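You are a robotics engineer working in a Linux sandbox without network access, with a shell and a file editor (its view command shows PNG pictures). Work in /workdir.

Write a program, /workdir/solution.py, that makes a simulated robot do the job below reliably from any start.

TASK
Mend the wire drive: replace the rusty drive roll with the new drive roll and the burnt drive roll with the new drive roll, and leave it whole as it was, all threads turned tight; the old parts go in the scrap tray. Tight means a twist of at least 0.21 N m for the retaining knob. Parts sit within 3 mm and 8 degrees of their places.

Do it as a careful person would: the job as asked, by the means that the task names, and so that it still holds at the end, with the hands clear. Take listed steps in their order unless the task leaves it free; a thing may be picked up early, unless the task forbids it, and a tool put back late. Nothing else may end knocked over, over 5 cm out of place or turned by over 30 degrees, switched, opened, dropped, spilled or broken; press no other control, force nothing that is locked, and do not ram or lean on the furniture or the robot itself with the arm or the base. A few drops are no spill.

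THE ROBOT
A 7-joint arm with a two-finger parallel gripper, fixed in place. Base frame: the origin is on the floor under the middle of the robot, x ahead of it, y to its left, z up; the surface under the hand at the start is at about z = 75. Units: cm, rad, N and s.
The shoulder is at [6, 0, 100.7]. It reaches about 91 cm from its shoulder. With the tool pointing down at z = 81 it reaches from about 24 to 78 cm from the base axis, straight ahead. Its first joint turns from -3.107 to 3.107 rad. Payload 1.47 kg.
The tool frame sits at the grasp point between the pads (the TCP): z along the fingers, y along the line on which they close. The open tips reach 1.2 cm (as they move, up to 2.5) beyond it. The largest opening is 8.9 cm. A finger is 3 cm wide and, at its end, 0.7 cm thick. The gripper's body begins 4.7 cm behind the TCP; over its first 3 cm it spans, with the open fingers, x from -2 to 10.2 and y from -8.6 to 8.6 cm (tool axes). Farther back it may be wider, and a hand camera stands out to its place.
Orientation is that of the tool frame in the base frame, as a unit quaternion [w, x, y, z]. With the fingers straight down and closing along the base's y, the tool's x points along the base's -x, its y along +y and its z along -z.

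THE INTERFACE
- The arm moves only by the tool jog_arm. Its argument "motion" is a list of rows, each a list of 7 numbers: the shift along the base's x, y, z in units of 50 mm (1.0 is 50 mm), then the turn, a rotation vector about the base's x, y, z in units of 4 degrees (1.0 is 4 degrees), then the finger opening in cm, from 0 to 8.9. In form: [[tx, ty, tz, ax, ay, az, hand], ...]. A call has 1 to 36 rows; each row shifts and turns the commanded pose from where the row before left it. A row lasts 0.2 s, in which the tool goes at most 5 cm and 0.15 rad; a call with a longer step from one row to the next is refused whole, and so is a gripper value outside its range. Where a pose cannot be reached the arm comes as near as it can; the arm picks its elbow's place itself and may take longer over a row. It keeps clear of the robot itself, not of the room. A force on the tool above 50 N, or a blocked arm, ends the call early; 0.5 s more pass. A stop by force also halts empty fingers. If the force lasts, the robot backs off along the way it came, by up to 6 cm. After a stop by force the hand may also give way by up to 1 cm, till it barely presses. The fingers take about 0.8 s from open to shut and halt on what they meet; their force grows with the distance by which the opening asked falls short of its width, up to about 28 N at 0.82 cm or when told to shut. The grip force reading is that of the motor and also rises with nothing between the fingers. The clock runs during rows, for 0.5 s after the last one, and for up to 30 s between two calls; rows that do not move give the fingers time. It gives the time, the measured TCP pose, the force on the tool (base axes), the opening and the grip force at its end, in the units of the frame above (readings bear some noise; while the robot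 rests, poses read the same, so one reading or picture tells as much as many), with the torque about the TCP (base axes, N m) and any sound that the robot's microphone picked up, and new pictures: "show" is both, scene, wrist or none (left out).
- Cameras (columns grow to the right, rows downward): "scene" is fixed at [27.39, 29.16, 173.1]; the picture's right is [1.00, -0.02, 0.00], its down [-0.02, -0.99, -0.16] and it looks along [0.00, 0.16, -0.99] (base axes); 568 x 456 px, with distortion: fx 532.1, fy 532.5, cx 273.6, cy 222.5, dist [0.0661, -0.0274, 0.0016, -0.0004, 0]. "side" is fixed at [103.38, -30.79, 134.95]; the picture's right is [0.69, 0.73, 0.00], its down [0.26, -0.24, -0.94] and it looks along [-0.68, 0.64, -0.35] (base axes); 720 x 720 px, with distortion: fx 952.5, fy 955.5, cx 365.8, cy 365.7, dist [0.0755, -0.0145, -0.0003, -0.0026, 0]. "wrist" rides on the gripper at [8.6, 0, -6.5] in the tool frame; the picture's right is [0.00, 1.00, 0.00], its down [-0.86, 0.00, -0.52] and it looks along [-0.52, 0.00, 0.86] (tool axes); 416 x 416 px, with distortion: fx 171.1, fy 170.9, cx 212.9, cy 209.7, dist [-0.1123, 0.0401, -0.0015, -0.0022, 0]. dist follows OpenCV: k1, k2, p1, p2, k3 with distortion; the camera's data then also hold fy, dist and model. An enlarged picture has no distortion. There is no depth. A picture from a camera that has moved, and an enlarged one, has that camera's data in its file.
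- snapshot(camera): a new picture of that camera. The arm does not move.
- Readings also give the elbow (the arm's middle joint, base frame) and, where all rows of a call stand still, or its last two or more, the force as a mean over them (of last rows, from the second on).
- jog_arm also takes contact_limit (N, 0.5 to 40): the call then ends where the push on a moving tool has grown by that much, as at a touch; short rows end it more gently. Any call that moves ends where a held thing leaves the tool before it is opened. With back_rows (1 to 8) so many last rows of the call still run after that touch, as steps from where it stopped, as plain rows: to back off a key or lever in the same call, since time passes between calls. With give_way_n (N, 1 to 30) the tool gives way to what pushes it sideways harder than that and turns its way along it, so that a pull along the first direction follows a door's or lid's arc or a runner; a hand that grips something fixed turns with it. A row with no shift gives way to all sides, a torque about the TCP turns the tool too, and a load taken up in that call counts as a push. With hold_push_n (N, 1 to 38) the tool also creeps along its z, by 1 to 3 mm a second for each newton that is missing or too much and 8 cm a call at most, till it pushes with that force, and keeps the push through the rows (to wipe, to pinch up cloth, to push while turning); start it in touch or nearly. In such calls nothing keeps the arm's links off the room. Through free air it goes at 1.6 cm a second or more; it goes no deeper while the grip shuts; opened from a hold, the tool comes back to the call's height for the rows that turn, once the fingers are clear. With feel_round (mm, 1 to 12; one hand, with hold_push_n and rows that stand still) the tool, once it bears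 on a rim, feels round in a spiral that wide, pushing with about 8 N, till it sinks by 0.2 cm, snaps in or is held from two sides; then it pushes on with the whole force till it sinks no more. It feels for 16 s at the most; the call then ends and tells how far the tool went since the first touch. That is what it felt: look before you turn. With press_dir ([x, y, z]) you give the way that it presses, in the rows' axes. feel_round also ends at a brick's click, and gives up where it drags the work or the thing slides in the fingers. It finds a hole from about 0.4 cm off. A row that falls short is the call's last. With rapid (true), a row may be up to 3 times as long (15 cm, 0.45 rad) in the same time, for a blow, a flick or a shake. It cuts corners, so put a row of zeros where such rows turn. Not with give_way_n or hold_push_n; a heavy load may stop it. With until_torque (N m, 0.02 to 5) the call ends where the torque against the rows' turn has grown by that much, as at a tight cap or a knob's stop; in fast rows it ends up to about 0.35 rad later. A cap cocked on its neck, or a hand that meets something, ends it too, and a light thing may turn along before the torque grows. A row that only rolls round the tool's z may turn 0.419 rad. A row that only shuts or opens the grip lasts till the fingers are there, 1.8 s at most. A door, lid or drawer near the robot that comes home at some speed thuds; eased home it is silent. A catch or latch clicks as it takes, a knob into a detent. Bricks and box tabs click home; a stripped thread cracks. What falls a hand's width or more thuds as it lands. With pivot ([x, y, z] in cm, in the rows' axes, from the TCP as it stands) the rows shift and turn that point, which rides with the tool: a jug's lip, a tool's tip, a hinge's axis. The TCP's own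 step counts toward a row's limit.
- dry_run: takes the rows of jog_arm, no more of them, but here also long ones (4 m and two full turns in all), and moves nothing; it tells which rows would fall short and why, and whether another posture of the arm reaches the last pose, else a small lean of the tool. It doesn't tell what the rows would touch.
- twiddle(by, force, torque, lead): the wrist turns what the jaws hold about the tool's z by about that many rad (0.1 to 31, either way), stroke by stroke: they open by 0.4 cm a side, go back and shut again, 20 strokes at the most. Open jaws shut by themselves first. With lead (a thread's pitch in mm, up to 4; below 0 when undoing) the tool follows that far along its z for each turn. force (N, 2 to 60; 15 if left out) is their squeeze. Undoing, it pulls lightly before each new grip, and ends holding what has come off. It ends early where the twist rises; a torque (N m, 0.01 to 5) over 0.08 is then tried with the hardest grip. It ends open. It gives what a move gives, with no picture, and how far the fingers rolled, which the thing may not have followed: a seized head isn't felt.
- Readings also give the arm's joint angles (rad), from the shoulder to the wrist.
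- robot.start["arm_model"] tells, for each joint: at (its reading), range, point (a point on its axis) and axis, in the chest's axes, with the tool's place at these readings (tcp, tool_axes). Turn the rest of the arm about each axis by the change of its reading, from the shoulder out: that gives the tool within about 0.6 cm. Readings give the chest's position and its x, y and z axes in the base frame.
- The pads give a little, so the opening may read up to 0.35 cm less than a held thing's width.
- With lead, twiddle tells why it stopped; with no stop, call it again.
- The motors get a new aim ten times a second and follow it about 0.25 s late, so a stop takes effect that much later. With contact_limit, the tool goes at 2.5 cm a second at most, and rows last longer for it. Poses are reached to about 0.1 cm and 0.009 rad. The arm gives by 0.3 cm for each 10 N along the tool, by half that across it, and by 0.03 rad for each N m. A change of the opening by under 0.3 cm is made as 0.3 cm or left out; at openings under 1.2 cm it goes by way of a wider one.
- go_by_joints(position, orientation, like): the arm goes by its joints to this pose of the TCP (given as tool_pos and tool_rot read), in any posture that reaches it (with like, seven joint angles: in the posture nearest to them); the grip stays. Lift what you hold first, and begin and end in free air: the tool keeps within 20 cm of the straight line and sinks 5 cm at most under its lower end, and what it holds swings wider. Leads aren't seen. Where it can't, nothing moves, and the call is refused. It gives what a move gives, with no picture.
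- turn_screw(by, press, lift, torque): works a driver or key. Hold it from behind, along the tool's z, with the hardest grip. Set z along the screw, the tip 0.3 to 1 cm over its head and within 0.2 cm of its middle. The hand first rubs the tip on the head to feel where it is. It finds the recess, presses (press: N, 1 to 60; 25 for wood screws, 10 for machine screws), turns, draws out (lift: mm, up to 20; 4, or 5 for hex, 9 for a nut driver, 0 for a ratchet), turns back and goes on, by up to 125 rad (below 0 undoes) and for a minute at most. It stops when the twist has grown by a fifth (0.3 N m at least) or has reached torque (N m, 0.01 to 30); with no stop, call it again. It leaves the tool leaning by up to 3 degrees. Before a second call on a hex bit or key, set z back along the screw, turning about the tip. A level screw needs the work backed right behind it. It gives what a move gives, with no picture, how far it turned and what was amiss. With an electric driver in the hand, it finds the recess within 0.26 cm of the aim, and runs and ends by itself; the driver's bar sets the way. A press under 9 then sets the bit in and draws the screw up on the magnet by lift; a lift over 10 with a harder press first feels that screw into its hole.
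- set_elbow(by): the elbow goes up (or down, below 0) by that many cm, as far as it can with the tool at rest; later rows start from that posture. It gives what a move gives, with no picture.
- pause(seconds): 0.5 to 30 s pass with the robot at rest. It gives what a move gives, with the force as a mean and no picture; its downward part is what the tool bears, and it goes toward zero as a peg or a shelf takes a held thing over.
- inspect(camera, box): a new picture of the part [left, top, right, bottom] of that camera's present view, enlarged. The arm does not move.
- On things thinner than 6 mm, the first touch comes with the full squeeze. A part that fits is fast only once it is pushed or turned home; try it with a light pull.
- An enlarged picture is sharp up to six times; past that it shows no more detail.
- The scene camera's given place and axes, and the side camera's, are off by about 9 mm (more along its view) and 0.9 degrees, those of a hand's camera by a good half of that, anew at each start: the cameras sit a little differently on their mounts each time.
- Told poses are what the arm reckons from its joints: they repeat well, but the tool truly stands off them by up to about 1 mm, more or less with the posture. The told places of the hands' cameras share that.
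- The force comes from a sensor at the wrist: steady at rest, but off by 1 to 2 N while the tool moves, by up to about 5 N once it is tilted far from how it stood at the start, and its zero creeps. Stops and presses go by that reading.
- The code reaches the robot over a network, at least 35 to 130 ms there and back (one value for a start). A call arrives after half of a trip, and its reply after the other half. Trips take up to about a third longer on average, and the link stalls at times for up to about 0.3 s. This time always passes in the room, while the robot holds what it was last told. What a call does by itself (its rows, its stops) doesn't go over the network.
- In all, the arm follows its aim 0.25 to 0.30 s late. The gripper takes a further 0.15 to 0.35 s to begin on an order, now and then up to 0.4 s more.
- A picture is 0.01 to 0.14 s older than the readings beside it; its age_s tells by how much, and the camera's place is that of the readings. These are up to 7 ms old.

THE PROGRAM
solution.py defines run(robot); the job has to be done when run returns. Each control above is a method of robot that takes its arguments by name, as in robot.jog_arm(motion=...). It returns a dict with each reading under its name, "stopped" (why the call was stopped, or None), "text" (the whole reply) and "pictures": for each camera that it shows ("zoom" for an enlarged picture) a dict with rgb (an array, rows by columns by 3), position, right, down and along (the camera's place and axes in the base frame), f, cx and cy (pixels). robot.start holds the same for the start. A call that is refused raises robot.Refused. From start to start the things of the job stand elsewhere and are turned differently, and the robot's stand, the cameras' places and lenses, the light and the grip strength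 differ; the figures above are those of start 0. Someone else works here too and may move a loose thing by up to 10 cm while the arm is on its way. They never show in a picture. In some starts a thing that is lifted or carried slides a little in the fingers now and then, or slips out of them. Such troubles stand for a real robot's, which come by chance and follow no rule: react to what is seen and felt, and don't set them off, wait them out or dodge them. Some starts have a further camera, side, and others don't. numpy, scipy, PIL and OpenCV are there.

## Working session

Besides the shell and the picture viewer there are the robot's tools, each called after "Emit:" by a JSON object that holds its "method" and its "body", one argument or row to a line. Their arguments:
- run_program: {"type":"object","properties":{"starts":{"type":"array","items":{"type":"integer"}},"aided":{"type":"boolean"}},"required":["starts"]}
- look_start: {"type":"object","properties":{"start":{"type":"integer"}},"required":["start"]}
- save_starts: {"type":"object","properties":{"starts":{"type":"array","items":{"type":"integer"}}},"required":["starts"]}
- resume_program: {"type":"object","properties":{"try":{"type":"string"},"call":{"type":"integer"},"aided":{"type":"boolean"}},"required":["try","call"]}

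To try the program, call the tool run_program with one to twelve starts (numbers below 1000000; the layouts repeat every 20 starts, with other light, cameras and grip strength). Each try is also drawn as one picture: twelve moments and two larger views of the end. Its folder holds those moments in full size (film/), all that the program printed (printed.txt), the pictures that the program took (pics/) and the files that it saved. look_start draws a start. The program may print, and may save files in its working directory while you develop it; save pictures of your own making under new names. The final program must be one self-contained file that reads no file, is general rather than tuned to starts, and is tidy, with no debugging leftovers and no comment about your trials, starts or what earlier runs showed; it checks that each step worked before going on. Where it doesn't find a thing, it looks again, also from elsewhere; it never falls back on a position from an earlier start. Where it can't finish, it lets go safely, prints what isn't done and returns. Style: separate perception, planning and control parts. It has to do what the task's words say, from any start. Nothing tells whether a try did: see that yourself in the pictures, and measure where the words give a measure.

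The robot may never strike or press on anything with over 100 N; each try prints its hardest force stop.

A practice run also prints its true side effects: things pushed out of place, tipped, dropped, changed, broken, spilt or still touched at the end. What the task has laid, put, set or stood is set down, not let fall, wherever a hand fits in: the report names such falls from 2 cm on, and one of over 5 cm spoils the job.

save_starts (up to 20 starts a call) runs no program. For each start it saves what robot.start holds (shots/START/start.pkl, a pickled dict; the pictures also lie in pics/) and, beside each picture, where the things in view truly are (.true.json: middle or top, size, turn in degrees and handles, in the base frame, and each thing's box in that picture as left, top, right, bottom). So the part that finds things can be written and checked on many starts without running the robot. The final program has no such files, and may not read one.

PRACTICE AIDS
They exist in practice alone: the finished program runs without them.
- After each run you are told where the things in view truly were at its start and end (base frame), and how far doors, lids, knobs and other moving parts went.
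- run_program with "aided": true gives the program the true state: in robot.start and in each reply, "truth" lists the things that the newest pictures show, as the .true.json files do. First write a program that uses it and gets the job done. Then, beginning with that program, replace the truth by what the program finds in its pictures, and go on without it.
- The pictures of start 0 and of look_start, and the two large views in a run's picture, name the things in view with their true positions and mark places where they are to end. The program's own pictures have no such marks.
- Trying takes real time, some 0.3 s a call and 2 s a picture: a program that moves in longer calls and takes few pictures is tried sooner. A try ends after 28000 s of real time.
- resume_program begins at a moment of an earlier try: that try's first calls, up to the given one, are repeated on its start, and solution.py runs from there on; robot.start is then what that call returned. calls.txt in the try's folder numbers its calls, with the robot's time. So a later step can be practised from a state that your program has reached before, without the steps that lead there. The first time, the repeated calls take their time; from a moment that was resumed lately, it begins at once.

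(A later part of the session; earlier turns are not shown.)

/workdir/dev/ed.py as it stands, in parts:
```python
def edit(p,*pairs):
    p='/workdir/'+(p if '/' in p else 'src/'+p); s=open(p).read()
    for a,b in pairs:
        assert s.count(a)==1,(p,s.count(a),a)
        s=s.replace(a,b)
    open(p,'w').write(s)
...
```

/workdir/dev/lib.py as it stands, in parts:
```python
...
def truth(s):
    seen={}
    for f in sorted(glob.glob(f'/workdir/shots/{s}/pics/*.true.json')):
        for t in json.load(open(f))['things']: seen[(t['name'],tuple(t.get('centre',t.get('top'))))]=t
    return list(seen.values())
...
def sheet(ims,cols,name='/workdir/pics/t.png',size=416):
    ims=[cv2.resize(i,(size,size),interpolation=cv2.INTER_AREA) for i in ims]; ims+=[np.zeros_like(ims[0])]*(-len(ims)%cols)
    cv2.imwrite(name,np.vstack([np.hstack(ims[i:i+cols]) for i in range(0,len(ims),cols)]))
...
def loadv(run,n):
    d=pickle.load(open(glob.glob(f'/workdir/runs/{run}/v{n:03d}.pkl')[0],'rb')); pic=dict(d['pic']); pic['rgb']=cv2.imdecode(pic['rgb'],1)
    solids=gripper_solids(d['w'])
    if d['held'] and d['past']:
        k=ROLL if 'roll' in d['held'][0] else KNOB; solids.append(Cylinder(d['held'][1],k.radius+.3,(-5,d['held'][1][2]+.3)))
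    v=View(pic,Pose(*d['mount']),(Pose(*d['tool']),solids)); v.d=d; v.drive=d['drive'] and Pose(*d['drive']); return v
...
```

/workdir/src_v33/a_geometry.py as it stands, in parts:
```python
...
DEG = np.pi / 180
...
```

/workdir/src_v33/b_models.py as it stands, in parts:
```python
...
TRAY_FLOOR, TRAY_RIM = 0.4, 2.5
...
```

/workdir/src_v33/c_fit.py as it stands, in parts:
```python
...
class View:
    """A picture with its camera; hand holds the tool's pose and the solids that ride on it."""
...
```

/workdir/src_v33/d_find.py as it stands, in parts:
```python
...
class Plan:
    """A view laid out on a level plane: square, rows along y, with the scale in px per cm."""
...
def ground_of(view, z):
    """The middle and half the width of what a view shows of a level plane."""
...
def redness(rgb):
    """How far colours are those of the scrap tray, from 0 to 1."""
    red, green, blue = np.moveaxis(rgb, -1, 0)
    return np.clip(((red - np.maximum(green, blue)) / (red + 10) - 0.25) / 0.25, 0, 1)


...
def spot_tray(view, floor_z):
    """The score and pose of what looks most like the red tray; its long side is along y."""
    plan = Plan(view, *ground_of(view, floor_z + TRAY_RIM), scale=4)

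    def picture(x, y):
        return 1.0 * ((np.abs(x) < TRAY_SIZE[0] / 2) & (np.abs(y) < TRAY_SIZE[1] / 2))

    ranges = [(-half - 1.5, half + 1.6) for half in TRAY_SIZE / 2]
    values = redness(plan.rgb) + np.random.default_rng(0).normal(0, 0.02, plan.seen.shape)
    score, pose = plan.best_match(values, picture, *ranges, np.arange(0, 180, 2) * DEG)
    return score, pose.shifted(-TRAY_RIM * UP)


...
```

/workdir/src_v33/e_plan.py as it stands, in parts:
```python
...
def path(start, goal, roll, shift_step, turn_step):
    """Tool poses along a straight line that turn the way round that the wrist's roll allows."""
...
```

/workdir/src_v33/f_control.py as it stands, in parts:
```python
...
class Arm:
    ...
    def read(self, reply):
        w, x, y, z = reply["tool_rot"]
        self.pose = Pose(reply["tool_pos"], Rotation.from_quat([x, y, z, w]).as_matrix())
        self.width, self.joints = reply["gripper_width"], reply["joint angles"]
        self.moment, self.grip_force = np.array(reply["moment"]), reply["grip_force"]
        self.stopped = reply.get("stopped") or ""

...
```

```bash
cd /workdir && grep -n "def redness" -A12 src/*.py; grep -n "class Plan" -A62 src/d_find.py; grep -n "class View" -A70 src/a_geometry.py src/c_fit.py src/b_models.py src/d_find.py | cut -d- -f3- | head -120; grep -n "class Eyes" -A70 src/*.py | cut -d- -f3-; cat runs/039_start127/pics/326_wrist.json; grep -n TRAY src/*.py | head -20
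```

```text
src/d_find.py:217:def redness(rgb):
src/d_find.py-218-    """How far colours are those of the scrap tray, from 0 to 1."""
src/d_find.py-219-    red, green, blue = np.moveaxis(rgb, -1, 0)
src/d_find.py-220-    return np.clip(((red - np.maximum(green, blue)) / (red + 10) - 0.25) / 0.25, 0, 1)
src/d_find.py-221-
src/d_find.py-222-
src/d_find.py-223-def spot_changes(before, after, centre, half):
src/d_find.py-224-    """Points on the centre's level that cover where two views from one place differ."""
src/d_find.py-225-    plans = [Plan(view, centre, half, scale=6) for view in (before, after)]
src/d_find.py-226-    seen = plans[0].seen & plans[1].seen
src/d_find.py-227-    gain = np.median((plans[0].rgb[seen] + 1) / (plans[1].rgb[seen] + 1), axis=0)
src/d_find.py-228-    old, new = (np.sqrt(rgb + 20) * 20 for rgb in (plans[0].rgb, plans[1].rgb * gain))
src/d_find.py-229-    near = np.ones((3, 3), np.uint8)
6:class Plan:
7-    """A view laid out on a level plane: square, rows along y, with the scale in px per cm."""
8-
9-    def __init__(self, view, centre, half, scale):
10-        self.centre, self.scale = np.array(centre, float), scale
11-        self.half = int(half * scale)
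12-        span = np.arange(-self.half, self.half + 1) / scale
13-        self.points = self.centre + np.stack([*np.meshgrid(span, span), np.zeros((len(span),) * 2)],
14-                                             -1)
15-        pixels = view.project(self.points)
16-        density = view.lens.f[0] / max(5.0, view.camera.p[2] - centre[2]) / scale
17-        image = cv2.GaussianBlur(view.rgb, (0, 0), max(0.5, 0.4 * density))
18-        self.rgb = view.sample(pixels, image)
19-        ahead = view.camera.inverse()(self.points)[..., 2] > 3
20-        coarse = self.points[::4, ::4]
21-        seen = view.sees(coarse.reshape(-1, 3)).reshape(coarse.shape[:2])
22-        seen = np.repeat(np.repeat(seen, 4, 0), 4, 1)[:len(span), :len(span)]
23-        self.seen = seen & ahead & view.lens.shows(pixels)
24-
25-    def point(self, column, row):
26-        return self.centre + np.array([column - self.half, row - self.half, 0]) / self.scale
27-
28-    def best_match(self, values, picture, x_range, y_range, yaws):
29-        """Where a picture, given as a function of x and y, is most like the values."""
30-        x, y = np.meshgrid(np.arange(*x_range, 1 / self.scale), np.arange(*y_range, 1 / self.scale))
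31-        template = cv2.GaussianBlur(picture(x, y).astype(np.float32), (0, 0), 0.7)
32-        values = np.where(self.seen, values, values[self.seen].mean()).astype(np.float32)
33-        best, pose = -1.0, None
34-        for yaw in yaws:
35-            to_plan = cv2.getRotationMatrix2D((self.half, self.half), -yaw / DEG, 1.0)
36-            turned = cv2.warpAffine(values, to_plan, values.shape, borderValue=float(values.mean()),
37-                                    flags=cv2.INTER_LINEAR | cv2.WARP_INVERSE_MAP)
38-            scores = cv2.matchTemplate(turned, template, cv2.TM_CCOEFF_NORMED)
39-            _, score, _, corner = cv2.minMaxLoc(scores)
40-            if score > best:
41-                origin = np.array(corner) - np.array([x_range[0], y_range[0]]) * self.scale
42-                best, pose = score, Pose.level(self.point(*to_plan @ [*origin, 1]), yaw)
43-        return best, pose
44-
45-
46-def ground_of(view, z):
47-    """The middle and half the width of what a view shows of a level plane."""
48-    camera = view.camera
49-    height = camera.p[2] - z
50-    ahead = camera.axis[:2] / max(0.7, -camera.axis[2])
51-    half = min(55.0, 1.1 * height * view.lens.size.max() / 2 / view.lens.f[0])
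52-    return np.r_[camera.p[:2] + height * ahead, z], max(half, 22.0)
53-
54-
55-def spot_drive(view):
56-    """The score and rough pose of what looks most like the drive."""
57-    plan = Plan(view, *ground_of(view, SURFACE_Z - FOOT_Z), scale=2.5)
58-    return plan.best_match(plan.rgb.mean(-1), DRIVE.picture, (-11.6, 11.7), (-6.8, 9.3),
59-                           np.arange(0, 360, 4) * DEG)
60-
61-
62-UPRIGHT = np.r_[2.0, 2.0, 0.03, 0.1 * DEG, 0.1 * DEG, 10 * DEG]
63-UNKNOWN = np.r_[2.0, 2.0, 1.0, 2 * DEG, 2 * DEG, 10 * DEG]
64-
65-
66-def fit_drive(view, guess, spread=UPRIGHT, reach=0.0):
67-    """The drive's pose in one view, and the share of the gears' teeth that bear it out."""
68-    pose = guess
src/c_fit.py:34:class View:
    """A picture with its camera; hand holds the tool's pose and the solids that ride on it."""

    def __init__(self, picture, mount=None, hand=None):
        self.rgb = picture["rgb"].astype(np.float32)
        self.lens = Lens(picture)
        self.told = told_pose(picture)
        self.camera = self.told @ (mount or Pose())
        self.hand = hand
        self.smooth = cv2.GaussianBlur(np.sqrt(self.rgb + 20) * 20, (0, 0), 0.8)

    def project(self, points):
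        return self.lens.project(self.camera.inverse()(points))

    def sample(self, pixels, image=None):
        pixels = pixels.astype(np.float32)
        return cv2.remap(self.smooth if image is None else image, pixels[..., 0], pixels[..., 1],
                         cv2.INTER_LINEAR, borderMode=cv2.BORDER_REPLICATE)

    def sees(self, points):
        seen = self.lens.shows(self.project(points))
        if self.hand:
            tool, solids = self.hand
            back = tool.inverse()
            seen &= ~hidden_by(solids, back(points), back(self.camera.p), 0.15)
        return seen


class Edges:
    """An outline as one view shows it, and the picture's edges that go with it."""

    def __init__(self, view, shape, pose):
        outline = shape(pose.inverse()(view.camera.p))
        outline = outline.only(view.sees(pose(outline.points)))
        local = (view.camera.inverse() @ pose)(outline.points)
        self.view, self.points, self.shade = view, outline.points, outline.shade
        self.pixels = view.lens.project(local)
        along = unit(view.project(pose(outline.points + 0.02 * outline.tangents)) - self.pixels)
        self.along, self.normals = along, along[:, ::-1] * [1, -1]
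        self.scale = view.lens.f[0] / np.maximum(local[:, 2], 1)
        self.targets = self.strength = None

    def contrast(self, change):
        """How well changes of colour across the edges suit the outline."""
        size = np.linalg.norm(change, axis=-1) / np.sqrt(3)
        shade = self.shade.reshape((-1,) + (1,) * (size.ndim - 1))
        return np.where(shade * change.mean(-1) < 0, 0, size)

    def match(self, reach):
        """Find the edge within reach of each point, along its normal."""
        width = np.maximum(reach * self.scale, 1.5)[:, None]
        steps = np.arange(-np.ceil(width.max()) - 1.5, np.ceil(width.max()) + 1.6, 0.5)
        line = self.pixels[:, None] + self.normals[:, None] * steps[:, None]
        colour = sum(self.view.sample(line + s * self.along[:, None]) for s in (-1, 0, 1)) / 3
        slope, steps = self.contrast(colour[:, 2:] - colour[:, :-2]), steps[1:-1]
        before, here, after = slope[:, :-2], slope[:, 1:-1], slope[:, 2:]
        steps = steps[1:-1]
        peak = (here >= before) & (here > after) & (np.abs(steps) <= width)
        best = np.argmax(peak * np.sqrt(here) * np.exp(-(steps / width) ** 2), axis=1)
        at = np.arange(len(best)), best
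        between = (before[at] - after[at]) / np.minimum(
            2 * (before[at] - 2 * here[at] + after[at]), -1e-6)
        offset = steps[best] + 0.5 * np.clip(between, -0.5, 0.5)
        self.targets = self.pixels + self.normals * offset[:, None]
        self.strength = here[at] * peak[at]
        return self

    def shift_scores(self, reach, step):
        """How well the whole outline fits at each shift across the picture; shifts are in cm."""
        scale = np.median(self.scale) if len(self.points) else np.inf
        step = max(step, 1 / scale)
src/d_find.py:341:class Eyes:
    """The cameras. The mount is where the hand's camera truly sits, against where it is told."""

    def __init__(self, robot, arm):
        self.robot, self.arm, self.mount = robot, arm, Pose()
        picture = self.snapshot("wrist")
        self.lens, self.on_tool = Lens(picture), arm.pose.inverse() @ told_pose(picture)

    def snapshot(self, camera):
        return self.robot.snapshot(camera=camera)["pictures"][camera]

    def overview(self):
        return View(self.snapshot("scene"))

    def hand_view(self, picture, past_load=True):
        solids, load = gripper_solids(self.arm.width), self.arm.load
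        if load and past_load:
            solids.append(Cylinder(load.held.p, load.kind.radius + 0.3, (-5, load.held.p[2] + 0.3)))
        return View(picture, self.mount, (self.arm.pose, solids))

    def wide(self):
        return self.hand_view(self.snapshot("wrist"))

    def close_up(self, point, half, past_load=True):
        """An enlarged view that reaches about half to each side of a point."""
        local = (self.arm.pose @ self.on_tool @ self.mount).inverse()(point)
        rim = self.lens.project(local + circle((0, 0, 0), half, 8).points)
        size = int(np.clip(np.ptp(rim, axis=0).max(), 30, self.lens.size.min()))
        corner = np.clip((rim.min(0) + rim.max(0) - size) / 2, 0, self.lens.size - size).astype(int)
        reply = self.robot.inspect(camera="wrist", box=[int(v) for v in (*corner, *corner + size)])
        return self.hand_view(reply["pictures"]["zoom"], past_load)
{"position": [48.51, 53.19, 98.33], "right": [1.0, 0.0031, -0.0008], "down": [0.0031, -0.853, 0.5219], "along": [0.0009, -0.5219, -0.8531], "f": 171.1, "cx": 212.9, "cy": 209.7, "fy": 170.9, "dist": [-0.1123, 0.0401, -0.0015, -0.0022, 0], "model": "radial", "age_s": 0.033}src/b_models.py:136:TRAY_SIZE = np.array([8.8, 16.0])
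src/b_models.py:137:TRAY_WALL = 0.6
src/b_models.py:138:TRAY_FLOOR, TRAY_RIM = 0.4, 2.5
src/d_find.py:267:    plan = Plan(view, *ground_of(view, floor_z + TRAY_RIM), scale=4)
src/d_find.py:270:        return 1.0 * ((np.abs(x) < TRAY_SIZE[0] / 2) & (np.abs(y) < TRAY_SIZE[1] / 2))
src/d_find.py:272:    ranges = [(-half - 1.5, half + 1.6) for half in TRAY_SIZE / 2]
src/d_find.py:275:    return score, pose.shifted(-TRAY_RIM * UP)
src/e_plan.py:329:    return tray(np.vstack([polygon(rectangle((-x, x), (-y, y), TRAY_RIM), 0.3).points
src/e_plan.py:330:                           for x, y in (TRAY_SIZE / 2 - TRAY_WALL, TRAY_SIZE / 2 - 0.15)]))
src/e_plan.py:335:    spots = tray([(0, y, TRAY_FLOOR) for y in (-2.9, 2.9, -4.2, 4.2, 0)])
src/g_job.py:149:        return (np.abs([x, y]) < TRAY_SIZE / 2 - 1.2).all() and z < TRAY_RIM
```

View /workdir/runs/039_start127/pics/326_wrist.png

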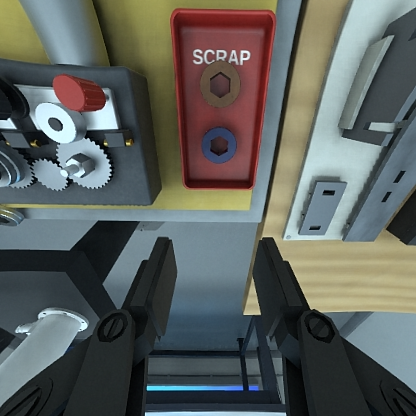

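```bash
cd /workdir && cat > dev/tray_scores.py <<'EOF'
import sys; exec(open('/workdir/dev/lib.py').read())
from multiprocessing import Pool
def load(f):
    pic=json.load(open(f)); pic['rgb']=cv2.imread(f[:-5]+'.png')[:,:,::-1]; return pic
def one(f):
    pic=load(f); v=View(pic)
    s,p=spot_tray(v,75.0)
    return f,s,p.p,p.yaw/DEG,pic['position']
if __name__=='__main__':
    fs=[f for r in sys.argv[1:] for f in sorted(glob.glob(f'/workdir/runs/{r}/pics/*_wrist.json')) if '.true' not in f]
    with Pool(4) as P:
        for f,s,p,y,c in P.imap(one,fs):
            print(f.split('/')[3],f.split('/')[-1][:3],'%.2f'%s,np.round(p[:2],1),'%.0f'%y,np.round(c,0))
EOF
nproc; python3 dev/tray_scores.py 039_start127
```

```text
2
039_start127 000 0.75 [48.9 51.3] 178 [ 19.  43. 115.]
039_start127 001 0.75 [48.9 51.3] 178 [ 19.  43. 115.]
039_start127 005 0.70 [49.5 51.6] 4 [ 31.  51. 102.]
039_start127 031 0.21 [24.4 52.4] 110 [15. 53. 99.]
039_start127 033 0.38 [52.2 47.6] 86 [32. 42. 99.]
039_start127 036 0.73 [49.4 52.3] 178 [49. 53. 99.]
039_start127 038 0.64 [50.9 51.1] 176 [32. 62. 99.]
039_start127 041 0.64 [49.4 51.6] 4 [32. 53. 99.]
039_start127 044 0.72 [49.6 51.8] 178 [49. 53. 98.]
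039_start127 091 0.67 [49.3 51.4] 178 [49. 55. 96.]
039_start127 104 0.54 [49.3 49.2] 178 [49. 55. 96.]
039_start127 240 0.54 [49.3 49.3] 178 [49. 55. 96.]
039_start127 250 0.39 [49.4 48.8] 178 [49. 55. 96.]
039_start127 253 0.39 [49.4 48.9] 178 [49. 55. 98.]
039_start127 258 0.39 [49.4 48.8] 178 [49. 53. 98.]
039_start127 262 0.39 [49.4 48.7] 178 [49. 53. 98.]
039_start127 266 0.39 [49.4 48.8] 178 [49. 53. 98.]
039_start127 270 0.39 [49.5 48.7] 178 [49. 53. 98.]
039_start127 274 0.39 [49.5 48.8] 178 [49. 53. 98.]
039_start127 276 0.38 [49.4 48.8] 178 [49. 55. 96.]
039_start127 279 0.39 [49.5 49.1] 178 [49. 55. 98.]
039_start127 284 0.39 [49.5 48.7] 178 [49. 53. 98.]
039_start127 288 0.39 [49.2 48.7] 178 [49. 53. 98.]
039_start127 292 0.39 [49.3 48.7] 178 [49. 53. 98.]
039_start127 296 0.40 [49.4 51.9] 178 [49. 53. 98.]
039_start127 300 0.39 [49.2 48.7] 178 [49. 53. 98.]
039_start127 302 0.39 [49.4 49. ] 178 [49. 55. 96.]
039_start127 305 0.40 [49.5 49.1] 178 [49. 55. 98.]
039_start127 310 0.39 [49.3 48.8] 178 [49. 53. 98.]
039_start127 314 0.39 [49.4 48.7] 178 [49. 53. 98.]
039_start127 318 0.39 [49.5 48.8] 178 [49. 53. 98.]
039_start127 322 0.39 [49.5 48.7] 178 [49. 53. 98.]
039_start127 326 0.39 [49.4 48.7] 178 [49. 53. 98.]
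```

```bash
cd /workdir && cat > dev/t1.py <<'EOF'
exec(open('/workdir/dev/lib.py').read())
def load(f):
    pic=json.load(open(f)); pic['rgb']=cv2.imread(f[:-5]+'.png')[:,:,::-1]; return pic
ims=[]
for n in ('044','104','240','326'):
    v=View(load(f'/workdir/runs/039_start127/pics/{n}_wrist.json'))
    plan = Plan(v, *ground_of(v, 75 + TRAY_RIM), scale=4)
    ims.append(plan.rgb[::-1,:,::-1].astype(np.uint8))
    ims.append(cv2.cvtColor((redness(plan.rgb)[::-1]*255).astype(np.uint8),cv2.COLOR_GRAY2BGR))
    print(n,spot_tray(v,75)[0],v.rgb[100,190],v.rgb[30,220],v.rgb[100,165],v.rgb[235,350])
sheet(ims,4,size=330)
EOF
python3 dev/t1.py; grep -n "floor_z" src/e_plan.py | head -5; grep -n "FOOT_Z\|SURFACE_Z" src/b_models.py; ls runs/039_start127/pics | sed -n 80,130p | tr '\n' ' '
```

```text
044 0.7203080654144287 [117.  59.  61.] [142.  60.  61.] [84. 82. 47.] [114. 136. 150.]
104 0.5375803709030151 [105.  61.  61.] [153.  52.  52.] [136.  72.  67.] [163. 184. 184.]
240 0.544162392616272 [100.  58.  59.] [124.  38.  37.] [122.  65.  57.] [148. 166. 167.]
326 0.38725903630256653 [96. 53. 53.] [130.  74.  76.] [83. 80. 47.] [110. 132. 144.]
82:    def floor_z(self):
113:        line = eye + ray * (eye[2] - np.arange(self.travel_z, self.floor_z + 1.3, -0.2))[:, None]
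120:        return depth < 0.6 and kind.bottom(pose) > self.floor_z - 1.8
244:def grasps(kind, part, floor_z):
249:        sunk = floor_z + 0.2 - tool(fingertips(kind))[:, 2].min()
6:SURFACE_Z = 75.0
126:FOOT_Z = -5.8
149:    solids = [Box((-10, 10), (-5.3, 7.7), (FOOT_Z, DECK_Z)),
150:              Box((2.3, 6.7), (7.7, 13.7), (FOOT_Z, -1.1)),
113_zoom.png 115_zoom.json 115_zoom.png 117_zoom.json 117_zoom.png 119_zoom.json 119_zoom.png 121_zoom.json 121_zoom.png 127_zoom.json 127_zoom.png 137_zoom.json 137_zoom.png 138_zoom.json 138_zoom.png 140_zoom.json 140_zoom.png 141_zoom.json 141_zoom.png 143_zoom.json 143_zoom.png 151_zoom.json 151_zoom.png 152_zoom.json 152_zoom.png 153_zoom.json 153_zoom.png 154_zoom.json 154_zoom.png 156_zoom.json 156_zoom.png 158_zoom.json 158_zoom.png 160_zoom.json 160_zoom.png 162_zoom.json 162_zoom.png 164_zoom.json 164_zoom.png 169_zoom.json 169_zoom.png 176_zoom.json 176_zoom.png 177_zoom.json 177_zoom.png 179_zoom.json 179_zoom.png 180_zoom.json 180_zoom.png 182_zoom.json 182_zoom.png 
```

View /workdir/pics/t.png

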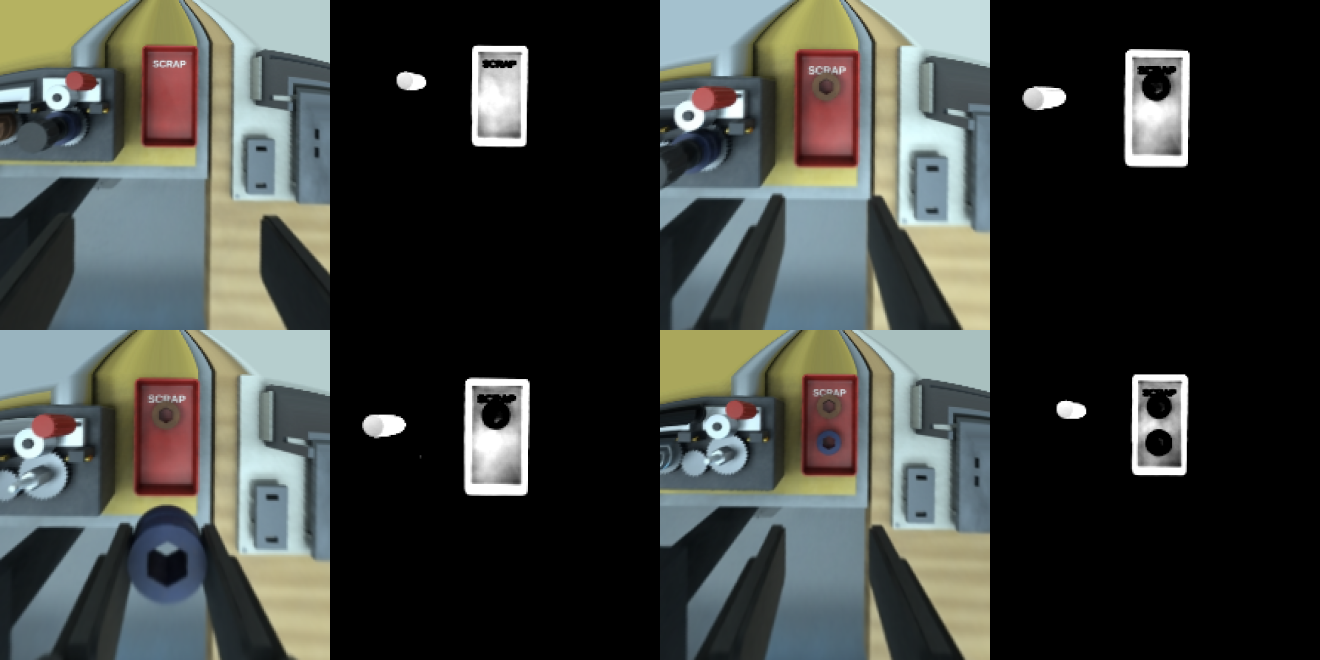

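```bash
cd /workdir && cat dev/hook.py | head -80; python3 - <<'EOF'
import json,glob
for s in range(20):
    for f in sorted(glob.glob(f'/workdir/shots/{s}/pics/*scene*.true.json')):
        print(s,[ (t.get('size'),t.get('centre',t.get('top'))) for t in json.load(open(f))['things'] if 'tray' in t['name']])
EOF
ls runs | wc -l; ls runs/033_start57 | head; du -sh runs; df -h . | tail -1
```

```text
# ---- development hook (not part of the final program)
import pickle as _pickle, time as _time, traceback as _tb
_state = {"n": 0, "job": None, "clock": 0}
def _P(p):
    if not p: return "None"
    return "[%.2f %.2f %.2f y%.1f t%.1f]" % (*p.p, p.yaw / DEG, p.tilt / DEG)
def _log(*a): print("%6.1f" % _state["clock"], *a)
_read = Arm.read
def _r(self, reply):
    _read(self, reply); _state["clock"] = reply["clock"]
    _log("   arm", _P(self.pose), "w", self.width, "g", self.grip_force, "F", reply["wrist_force"], "Mz", reply["moment"][2], "j", *[round(reply["joint angles"][i], 2) for i in (0, 2, 6)], self.stopped[:110])
    extra = [l for l in reply["text"].split("\n") if l and not l.startswith(("clock", "tool_", "wrist_f", "moment", "gripper_w", "grip_f", "joint a", "elbow", "chest", "stopped"))]
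    if extra: _log("      text", " | ".join(extra)[:300])
Arm.read = _r
_hv = Eyes.hand_view
def _h(self, picture, past_load=True):
    v = _hv(self, picture, past_load); _state["n"] += 1; v.n = _state["n"]
    pic = dict(picture); pic["rgb"] = cv2.imencode(".png", picture["rgb"])[1]
    ld = self.arm.load
    _pickle.dump({"pic": pic, "mount": (self.mount.p, self.mount.R), "tool": (self.arm.pose.p, self.arm.pose.R), "w": self.arm.width,
                  "held": ld and (ld.kind.name, ld.held.p, ld.held.R), "past": past_load,
                  "drive": _state["job"].bench and (_state["job"].bench.drive.p, _state["job"].bench.drive.R)}, open("v%03d.pkl" % v.n, "wb"))
    return v
Eyes.hand_view = _h
def _wrapf(name, show):
    f = globals()[name]
    def g(*a, **k):
        _state["depth"] = _state.get("depth", 0) + 1; t = _time.process_time()
        try: r = f(*a, **k)
        finally: _state["depth"] -= 1
        if _state["depth"] == 0: _log("  ", name, "v%d" % _state["n"], show(r, a), "%.1fs" % (_time.process_time() - t))
        return r
    globals()[name] = g
for _n in ("fit_drive", "fit_part", "fit_standing", "fit_held", "fit_fallen"): _wrapf(_n, lambda r, a: _P(r[0]) + " %.2f" % r[1])
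for _n in ("spot_drive", "spot_tray"): _wrapf(_n, lambda r, a: _P(r[1]) + " %.2f" % r[0])
_wrapf("spot_rounds", lambda r, a: " ".join("%.2f@(%.1f,%.1f,%.1f)" % (s, *p) for s, p in r))
_wrapf("calibrate", lambda r, a: str(r[0].p.round(2)) + _P(r[1]))
_wrapf("plan_grasp", lambda r, a: r and _P(r) + " held " + _P(r.inverse() @ a[1]) + " room %.2f" % clearance(r, a[0].wide, np.vstack([a[3], a[4]]), 3))
_wrapf("plan_setting_down", lambda r, a: _P(r) + " part " + _P(r @ a[1]) + " room %.2f" % clearance(r, a[0].wide, a[3], 3))
_wrapf("spot_changes", lambda r, a: "(v%d) " % a[0].n + " ".join("(%.1f,%.1f)" % tuple(p[:2]) for p in r))
_ff = fit_fallen
def fit_fallen(views, kind, near):
    _log("   fallen?", kind.name, "v%d" % views[0].n, near.round(2).tolist()); return _ff(views, kind, near)
_wrapf("is_black", lambda r, a: str(r) + str(a[0].round(2)))
_wrapf("raised_points", lambda r, a: len(r))
_wrapf("roll_state", lambda r, a: r + str((a[0] / a[0].mean()).round(2)))
def _wrapm(cls, name):
    f = getattr(cls, name)
    def g(self, *a, **k):
        _log(">", name, *[getattr(x, "name", x if isinstance(x, (float, str)) else "") for x in a])
        return f(self, *a, **k)
    g.__name__ = name; setattr(cls, name, g)
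for _n in ("survey", "find", "pick", "park", "look_at_tray", "lower"): _wrapm(Station, _n)
for _n in ("take_off_knob", "scrap_roll", "mount_roll", "mount_knob", "line_up"): _wrapm(Job, _n)
_init = Job.__init__
def _i(self, robot): _state["job"] = self; _init(self, robot)
Job.__init__ = _i
_run = run
def run(robot):
    import io, contextlib
    buf = io.StringIO()
    try:
        with contextlib.redirect_stdout(buf): _run(robot)
    except Exception as e: buf.write("RECOVERED\n" if str(e) == "recovered" else _tb.format_exc())
    open("log.txt", "w").write(buf.getvalue())
    print("\n".join(l for l in buf.getvalue().split("\n") if not l[:7].strip().replace(".", "").isdigit())[-900:], "clock", _state["clock"])
0 [([7.6, 14.6], [44.1, 56.0, 75.4])]
1 [([7.6, 14.6], [44.1, 66.0, 75.4])]
2 [([7.6, 14.6], [39.1, 61.0, 75.4]), ([8.8, 16.0, 2.5], [39.1, 61.0, 76.2])]
3 [([7.6, 14.6], [44.1, 61.0, 75.4])]
4 [([7.6, 14.6], [49.1, 56.0, 75.4])]
5 [([7.6, 14.6], [49.1, 61.0, 75.4])]
6 [([7.6, 14.6], [56.6, 8.4, 75.4]), ([8.8, 16.0, 2.5], [56.6, 8.4, 76.2])]
7 [([7.6, 14.6], [49.1, 51.0, 75.4])]
8 [([7.6, 14.6], [34.1, 56.0, 75.4]), ([8.8, 16.0, 2.5], [34.1, 56.0, 76.2])]
9 [([7.6, 14.6], [49.1, 56.0, 75.4])]
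10 [([7.6, 14.6], [39.1, 56.0, 75.4]), ([8.8, 16.0, 2.5], [39.1, 56.0, 76.2])]
11 [([7.6, 14.6], [44.1, 61.0, 75.4])]
12 [([7.6, 14.6], [60.2, 11.9, 75.4]), ([8.8, 16.0, 2.5], [60.2, 11.9, 76.2])]
13 [([7.6, 14.6], [44.1, 61.0, 75.4])]
14 [([7.6, 14.6], [49.1, 56.0, 75.4]), ([8.8, 16.0, 2.5], [49.1, 56.0, 76.2])]
15 [([7.6, 14.6], [34.1, 61.0, 75.4])]
16 [([7.6, 14.6], [49.1, 51.0, 75.4]), ([8.8, 16.0, 2.5], [49.1, 51.0, 76.2])]
17 [([7.6, 14.6], [49.1, 56.0, 75.4])]
18 [([7.6, 14.6], [49.1, 56.0, 75.4])]
19 [([7.6, 14.6], [44.1, 66.0, 75.4])]
153
calls.txt
film
film.png
log.txt
pics
printed.txt
solution.py
v001.pkl
v002.pkl
v003.pkl
7.7G	runs
/dev/vda        252G  9.1G   73G  12% /
```

```bash
cd /workdir && grep -h "spot_tray" runs/03[1-3]_*/log.txt runs/02*_*/log.txt | awk '{print $(NF-1)}' | sort -n | uniq -c | tr '\n' ';' ; echo; grep "spot_tray" runs/03[1-3]_*/log.txt | awk '$(NF-1)<0.8' | cut -c1-130 | head -50
```

```text
      1 0.15;      6 0.17;      2 0.18;      4 0.20;      2 0.21;      1 0.22;      1 0.23;      1 0.26;      1 0.27;      1 0.30;      3 0.32;      5 0.33;      1 0.37;      1 0.45;      2 0.46;      1 0.52;      1 0.53;      1 0.62;      2 0.65;      1 0.68;      1 0.69;      1 0.70;      1 0.71;      7 0.73;      8 0.74;      6 0.75;     13 0.76;     24 0.77;     19 0.78;     24 0.79;     17 0.80;     11 0.81;      9 0.82;      4 0.83;      8 0.84;     11 0.85;     16 0.86;     24 0.87;     31 0.88;     15 0.89;     27 0.90;     16 0.91;     33 0.92;     39 0.93;     81 0.94;     16 0.95;
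runs/032_start39/log.txt: 927.5    spot_tray v67 [44.20 66.11 74.95 y178.0 t0.0] 0.77 0.1s
runs/032_start39/log.txt:2051.0    spot_tray v296 [43.93 66.22 74.97 y0.0 t0.0] 0.77 0.1s
runs/032_start39/log.txt:2056.6    spot_tray v299 [43.85 66.14 74.97 y0.0 t0.0] 0.77 0.1s
runs/032_start40/log.txt: 917.8    spot_tray v67 [43.84 56.13 74.95 y0.0 t0.0] 0.77 0.1s
runs/032_start40/log.txt:1203.5    spot_tray v100 [43.85 56.21 74.96 y0.0 t0.0] 0.77 0.2s
runs/032_start40/log.txt:1208.0    spot_tray v103 [44.25 56.08 74.96 y178.0 t0.0] 0.76 0.1s
runs/032_start41/log.txt: 992.0    spot_tray v80 [44.11 66.25 75.02 y178.0 t0.0] 0.74 0.1s
runs/032_start41/log.txt:1025.7    spot_tray v82 [44.19 65.97 75.02 y178.0 t0.0] 0.75 0.2s
runs/032_start41/log.txt:1320.7    spot_tray v115 [44.08 66.05 75.02 y178.0 t0.0] 0.75 0.1s
runs/032_start41/log.txt:1325.4    spot_tray v118 [44.29 65.90 75.02 y178.0 t0.0] 0.75 0.1s
runs/032_start42/log.txt:  41.4    spot_tray v12 [-4.50 56.01 74.95 y176.0 t0.0] 0.17 0.3s
runs/032_start42/log.txt: 909.3    spot_tray v67 [39.12 61.01 74.98 y0.0 t0.0] 0.79 0.1s
runs/032_start42/log.txt:1215.8    spot_tray v100 [39.13 61.09 74.97 y0.0 t0.0] 0.79 0.2s
runs/032_start42/log.txt:1220.3    spot_tray v103 [39.16 61.16 74.97 y0.0 t0.0] 0.79 0.2s
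runs/032_start43/log.txt: 923.7    spot_tray v67 [44.11 61.01 74.93 y178.0 t0.0] 0.78 0.1s
runs/032_start43/log.txt:1216.4    spot_tray v100 [44.22 61.08 74.94 y178.0 t0.0] 0.79 0.1s
runs/032_start43/log.txt:1221.3    spot_tray v103 [44.17 61.01 74.94 y178.0 t0.0] 0.79 0.1s
runs/032_start44/log.txt:  41.4    spot_tray v12 [48.92 55.56 74.92 y4.0 t0.0] 0.71 0.2s
runs/032_start44/log.txt: 905.7    spot_tray v67 [48.99 56.01 74.94 y0.0 t0.0] 0.77 0.1s
runs/032_start44/log.txt:1201.5    spot_tray v100 [48.87 56.17 74.92 y0.0 t0.0] 0.77 0.1s
runs/032_start44/log.txt:1206.2    spot_tray v103 [49.01 56.15 74.92 y0.0 t0.0] 0.77 0.1s
runs/032_start45/log.txt:  40.2    spot_tray v12 [49.28 60.54 74.99 y178.0 t0.0] 0.62 0.3s
runs/032_start45/log.txt: 898.6    spot_tray v67 [48.83 61.11 75.05 y0.0 t0.0] 0.78 0.1s
runs/032_start45/log.txt:1257.4    spot_tray v108 [48.77 61.15 75.01 y2.0 t0.0] 0.79 0.1s
runs/032_start45/log.txt:1263.1    spot_tray v111 [48.74 60.97 75.01 y2.0 t0.0] 0.78 0.1s
runs/032_start46/log.txt: 944.9    spot_tray v70 [56.96 8.49 74.88 y134.0 t0.0] 0.76 0.1s
runs/032_start46/log.txt:1326.9    spot_tray v120 [57.07 8.44 74.88 y134.0 t0.0] 0.75 0.1s
runs/032_start46/log.txt:1331.5    spot_tray v123 [56.81 8.41 74.88 y134.0 t0.0] 0.76 0.1s
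runs/032_start49/log.txt: 944.2    spot_tray v67 [49.12 55.85 75.03 y178.0 t0.0] 0.79 0.1s
runs/032_start49/log.txt:1247.0    spot_tray v100 [49.14 55.94 75.01 y178.0 t0.0] 0.79 0.2s
runs/032_start49/log.txt:1252.2    spot_tray v103 [49.18 56.04 75.01 y178.0 t0.0] 0.79 0.1s
runs/032_start50/log.txt: 886.0    spot_tray v67 [38.96 56.02 74.98 y0.0 t0.0] 0.76 0.1s
runs/032_start50/log.txt:1177.4    spot_tray v100 [38.99 56.03 74.97 y0.0 t0.0] 0.76 0.2s
runs/032_start50/log.txt:1181.6    spot_tray v103 [38.80 56.07 74.97 y0.0 t0.0] 0.76 0.1s
runs/032_start52/log.txt:  40.9    spot_tray v12 [66.72 19.10 74.82 y158.0 t0.0] 0.26 0.3s
runs/032_start52/log.txt:  40.9    spot_tray v13 [59.39 11.88 74.82 y138.0 t0.0] 0.77 0.1s
runs/032_start52/log.txt:1004.2    spot_tray v97 [60.36 11.90 74.76 y132.0 t0.0] 0.79 0.1s
runs/032_start52/log.txt:1331.8    spot_tray v143 [60.47 12.00 74.76 y132.0 t0.0] 0.79 0.1s
runs/033_start51/log.txt:  48.0    spot_tray v14 [-1.71 59.04 74.94 y4.0 t0.0] 0.17 0.2s
runs/033_start53/log.txt: 972.1    spot_tray v76 [44.00 61.12 74.98 y178.0 t0.0] 0.77 0.1s
runs/033_start53/log.txt:1274.7    spot_tray v109 [44.00 61.04 74.97 y178.0 t0.0] 0.77 0.1s
runs/033_start53/log.txt:1279.1    spot_tray v112 [44.00 61.19 74.97 y0.0 t0.0] 0.77 0.1s
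runs/033_start54/log.txt:1000.1    spot_tray v76 [49.10 56.10 75.02 y178.0 t0.0] 0.79 0.1s
runs/033_start54/log.txt:1305.0    spot_tray v109 [49.05 56.08 75.01 y0.0 t0.0] 0.79 0.1s
runs/033_start54/log.txt:1309.7    spot_tray v112 [49.02 56.07 75.01 y0.0 t0.0] 0.79 0.1s
runs/033_start55/log.txt: 932.1    spot_tray v69 [33.91 61.13 74.98 y0.0 t0.0] 0.74 0.1s
runs/033_start55/log.txt:1225.0    spot_tray v102 [33.98 61.15 74.97 y0.0 t0.0] 0.74 0.1s
runs/033_start55/log.txt:1229.5    spot_tray v105 [33.81 60.97 74.97 y0.0 t0.0] 0.75 0.1s
runs/033_start57/log.txt: 895.3    spot_tray v69 [48.97 56.16 74.90 y0.0 t0.0] 0.73 0.1s
runs/033_start57/log.txt:1189.9    spot_tray v112 [49.09 56.10 74.89 y178.0 t0.0] 0.74 0.1s
```

```bash
cd /workdir && cp -r src src_v34 && cat dev/ed.py && python3 - <<'EOF'
import sys; sys.path.insert(0,'dev')
from ed import edit
edit('src/d_find.py',
("""    \"\"\"The score and pose of what looks most like the red tray; its long side is along y.\"\"\"
""","""    \"\"\"The score and pose of what looks most like the red tray; its long side is along y.

    Whatever lies in the tray counts as red.
    \"\"\"
"""),
("""    values = redness(plan.rgb) + np.random.default_rng(0).normal(0, 0.02, plan.seen.shape)
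""","""    red = cv2.morphologyEx(redness(plan.rgb), cv2.MORPH_CLOSE,
                           cv2.getStructuringElement(cv2.MORPH_ELLIPSE, (21, 21)))
    values = np.maximum(red, ndimage.binary_fill_holes(red > 0.6))
    values += np.random.default_rng(0).normal(0, 0.02, values.shape)
"""))
EOF
cat > dev/tray_cmp.py <<'EOF'
import sys,re; exec(open('/workdir/dev/lib.py').read())
from multiprocessing import Pool
cv2.setNumThreads(1)
def one(a):
    run,n,x,y,z,yaw,s=a
    try: v=loadv(run,n)
    except Exception as e: return None
    if 'zoom' in str(v.d['pic'].get('camera','')): return None
    s2,p=spot_tray(v,z)
    return run,n,s,s2,np.hypot(p.p[0]-x,p.p[1]-y),p.p,p.yaw/DEG
if __name__=='__main__':
    jobs=[]
    for f in sorted(glob.glob('/workdir/runs/03[1-3]_*/log.txt')):
        seen=set()
        for l in open(f):
            m=re.search(r'spot_tray v(\d+) \[(\S+) (\S+) (\S+) y(\S+) t\S+\] (\S+)',l)
            if m and m[1] not in seen:
                seen.add(m[1]); jobs.append((f.split('/')[3],int(m[1]),*map(float,m.groups()[1:])))
    with Pool(2) as P: R=[r for r in P.map(one,jobs) if r]
    a=np.array([r[2:5] for r in R])
    good=a[:,0]>0.7
    print(len(R),'new score percentiles',np.percentile(a[good,1],[0,1,5,50,100]).round(2),'shift',np.percentile(a[good,2],[50,90,100]).round(2))
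    for r in R:
        if r[2]<=0.7 or r[3]<0.88 or r[4]>0.6: print(r[0],r[1],'%.2f -> %.2f shift %.1f'%r[2:5],r[5].round(1),round(r[6]))
EOF
python3 dev/tray_cmp.py; python3 dev/tray_scores.py 039_start127 | head -16
```

```text
def edit(p,*pairs):
    p='/workdir/'+(p if '/' in p else 'src/'+p); s=open(p).read()
    for a,b in pairs:
        assert s.count(a)==1,(p,s.count(a),a)
        s=s.replace(a,b)
    open(p,'w').write(s)
def between(p,a,b,new):
    p='/workdir/'+(p if '/' in p else 'src/'+p); s=open(p).read()
    i=s.index(a); j=s.index(b,i) if b else len(s)
    open(p,'w').write(s[:i]+new+s[j:])
201 new score percentiles [0.78 0.81 0.82 0.98 0.99] shift [0.   0.33 3.24]
031_start2 12 0.92 -> 0.81 shift 2.4 [38.  60.9 74.9] 4
031_start5 12 0.91 -> 0.78 shift 1.3 [48.  61.2 75. ] 6
032_start39 12 0.91 -> 0.83 shift 1.7 [43.3 65.9 75. ] 2
032_start40 12 0.92 -> 0.82 shift 0.7 [43.1 55.9 74.9] 4
032_start41 12 0.87 -> 0.81 shift 3.2 [43.1 65.8 75. ] 4
032_start41 80 0.74 -> 0.86 shift 0.0 [44.1 66.3 75. ] 178
032_start42 12 0.17 -> 0.84 shift 43.5 [38.7 61.  75. ] 2
032_start42 13 0.82 -> 0.84 shift 0.0 [38.7 61.  75. ] 2
032_start43 12 0.91 -> 0.82 shift 1.6 [43.4 60.9 75. ] 2
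032_start44 12 0.71 -> 0.82 shift 0.8 [48.3 56.  74.9] 4
032_start45 12 0.62 -> 0.80 shift 1.4 [48.  61.1 75. ] 6
032_start46 12 0.92 -> 0.84 shift 1.6 [56.4  8.7 74.9] 136
032_start48 12 0.91 -> 0.83 shift 0.3 [33.3 56.2 75. ] 4
032_start49 12 0.86 -> 0.83 shift 3.0 [48.5 55.7 75. ] 2
032_start50 12 0.91 -> 0.84 shift 1.4 [38.3 56.1 75. ] 4
032_start52 12 0.26 -> 0.79 shift 10.3 [59.4 11.9 74.8] 138
032_start52 13 0.77 -> 0.79 shift 0.0 [59.4 11.9 74.8] 138
033_start51 14 0.17 -> 0.83 shift 45.1 [43.3 61.  74.9] 2
033_start51 15 0.81 -> 0.83 shift 0.0 [43.3 61.  74.9] 2
033_start53 14 0.87 -> 0.84 shift 1.2 [43.2 61.  75. ] 4
033_start54 14 0.90 -> 0.83 shift 0.9 [48.4 56.  75. ] 2
033_start55 14 0.90 -> 0.82 shift 1.8 [33.  61.1 75. ] 4
033_start56 14 0.90 -> 0.83 shift 1.2 [48.4 51.1 74.9] 2
033_start57 14 0.80 -> 0.81 shift 2.2 [48.  55.9 74.9] 6
033_start58 14 0.91 -> 0.84 shift 3.2 [48.5 56.1 75. ] 2
033_start59 14 0.92 -> 0.81 shift 3.0 [43.1 66.  74.9] 4
033_start61 14 0.90 -> 0.86 shift 1.4 [43.9 66.1 75. ] 178
033_start66 16 0.46 -> 0.83 shift 4.6 [56.   8.8 74.9] 138
033_start67 14 0.94 -> 0.85 shift 1.8 [48.3 51.1 74.8] 4
033_start72 14 0.17 -> 0.84 shift 46.1 [59.8 12.2 74.9] 136
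033_start72 15 0.82 -> 0.84 shift 0.0 [59.8 12.2 74.9] 136
039_start127 000 0.81 [48.9 51.3] 178 [ 19.  43. 115.]
039_start127 001 0.81 [48.9 51.3] 178 [ 19.  43. 115.]
039_start127 005 0.76 [49.3 51.7] 6 [ 31.  51. 102.]
039_start127 031 0.21 [24.4 52.4] 110 [15. 53. 99.]
039_start127 033 0.38 [52.2 47.6] 86 [32. 42. 99.]
039_start127 036 0.87 [49.4 52.5] 178 [49. 53. 99.]
039_start127 038 0.73 [50.8 51.2] 178 [32. 62. 99.]
039_start127 041 0.71 [49.2 51.5] 12 [32. 53. 99.]
039_start127 044 0.87 [49.6 52.1] 178 [49. 53. 98.]
039_start127 091 0.83 [49.3 52.4] 178 [49. 55. 96.]
039_start127 104 0.84 [49.4 52.5] 178 [49. 55. 96.]
039_start127 240 0.83 [49.5 52.3] 178 [49. 55. 96.]
039_start127 250 0.83 [49.3 52.3] 178 [49. 55. 96.]
039_start127 253 0.86 [49.3 52.4] 178 [49. 55. 98.]
039_start127 258 0.85 [49.5 52.2] 178 [49. 53. 98.]
039_start127 262 0.86 [49.6 52.2] 178 [49. 53. 98.]
```

```bash
cd /workdir && cat > dev/tray_fp.py <<'EOF'
import sys,re; exec(open('/workdir/dev/lib.py').read())
from multiprocessing import Pool
cv2.setNumThreads(1)
def one(f):
    s=int(re.search(r'start(\d+)',f)[1])%20
    true=[t['top'] for t in truth(s) if 'tray' in t['name'] and 'top' in t][0]
    pic=json.load(open(f)); pic['rgb']=cv2.imread(f[:-5]+'.png')[:,:,::-1]
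    sc,p=spot_tray(View(pic),75.0)
    return f,sc,np.hypot(*(p.p[:2]-true[:2]))
if __name__=='__main__':
    fs=[f for r in ('034','039','033') for k in ('wrist','scene') for f in sorted(glob.glob(f'/workdir/runs/{r}_*/pics/*_{k}.json')) if '.true' not in f]
    with Pool(2) as P: R=P.map(one,fs)
    for k in ('wrist','scene'):
        a=np.array([r[1:] for r in R if k in r[0]])
        ok=a[:,1]<4
        print(k,len(a),'right',ok.sum(),np.percentile(a[ok,0],[0,5,50]).round(2),'wrong',np.sort(a[~ok,0])[-8:].round(2))
    for r in R:
        if r[2]>4 and r[1]>0.5: print(r)
EOF
time python3 dev/tray_fp.py
```

```text
wrist 572 right 484 [0.3  0.43 0.89] wrong [0.52 0.52 0.53 0.55 0.6  0.6  0.61 0.61]
scene 168 right 136 [0.3 0.5 0.9] wrong [0.44 0.49 0.5  0.54 0.55 0.55 0.55 0.59]
('/workdir/runs/034_start100/pics/029_wrist.json', 0.5067725777626038, np.float64(5.296922056090622))
('/workdir/runs/034_start101/pics/000_wrist.json', 0.6072113513946533, np.float64(5.518574793655669))
('/workdir/runs/034_start101/pics/001_wrist.json', 0.606433093547821, np.float64(5.417226628563242))
('/workdir/runs/034_start101/pics/029_wrist.json', 0.50201815366745, np.float64(4.580892019544023))
('/workdir/runs/034_start106/pics/030_wrist.json', 0.5979741215705872, np.float64(4.558747120314325))
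('/workdir/runs/034_start110/pics/029_wrist.json', 0.5131483674049377, np.float64(5.019762871537863))
('/workdir/runs/034_start116/pics/029_wrist.json', 0.5135672688484192, np.float64(5.136110111370684))
('/workdir/runs/034_start106/pics/275_scene.json', 0.548537015914917, np.float64(5.547212801490097))
('/workdir/runs/039_start122/pics/029_wrist.json', 0.5073037147521973, np.float64(5.319291994404621))
('/workdir/runs/039_start125/pics/029_wrist.json', 0.5062882304191589, np.float64(4.486034921928509))
('/workdir/runs/039_start125/pics/390_wrist.json', 0.5033023357391357, np.float64(4.203822358311529))
('/workdir/runs/039_start125/pics/392_wrist.json', 0.5286548137664795, np.float64(4.206502475204684))
('/workdir/runs/039_start129/pics/029_wrist.json', 0.5019136071205139, np.float64(5.190759389235523))
('/workdir/runs/039_start122/pics/250_scene.json', 0.5501031875610352, np.float64(4.347117408785328))
('/workdir/runs/039_start127/pics/108_scene.json', 0.5867296457290649, np.float64(4.068774532847768))
('/workdir/runs/033_start54/pics/029_wrist.json', 0.5011439919471741, np.float64(5.043935260741302))
('/workdir/runs/033_start56/pics/029_wrist.json', 0.5223936438560486, np.float64(4.554436676695104))
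('/workdir/runs/033_start58/pics/029_wrist.json', 0.5102803707122803, np.float64(4.896460191783109))
('/workdir/runs/033_start61/pics/030_wrist.json', 0.5455207824707031, np.float64(4.370146932308234))
('/workdir/runs/033_start66/pics/037_wrist.json', 0.5989771485328674, np.float64(4.83617219582277))
('/workdir/runs/033_start67/pics/029_wrist.json', 0.5229461193084717, np.float64(4.930129753373111))
('/workdir/runs/033_start72/pics/030_wrist.json', 0.5119826793670654, np.float64(5.225031582567715))
('/workdir/runs/033_start56/pics/106_scene.json', 0.5468037724494934, np.float64(4.07911339286323))
('/workdir/runs/033_start66/pics/259_scene.json', 0.5359837412834167, np.float64(4.046088658636614))
real	2m11.758s
user	2m19.196s
sys	0m5.327s
```

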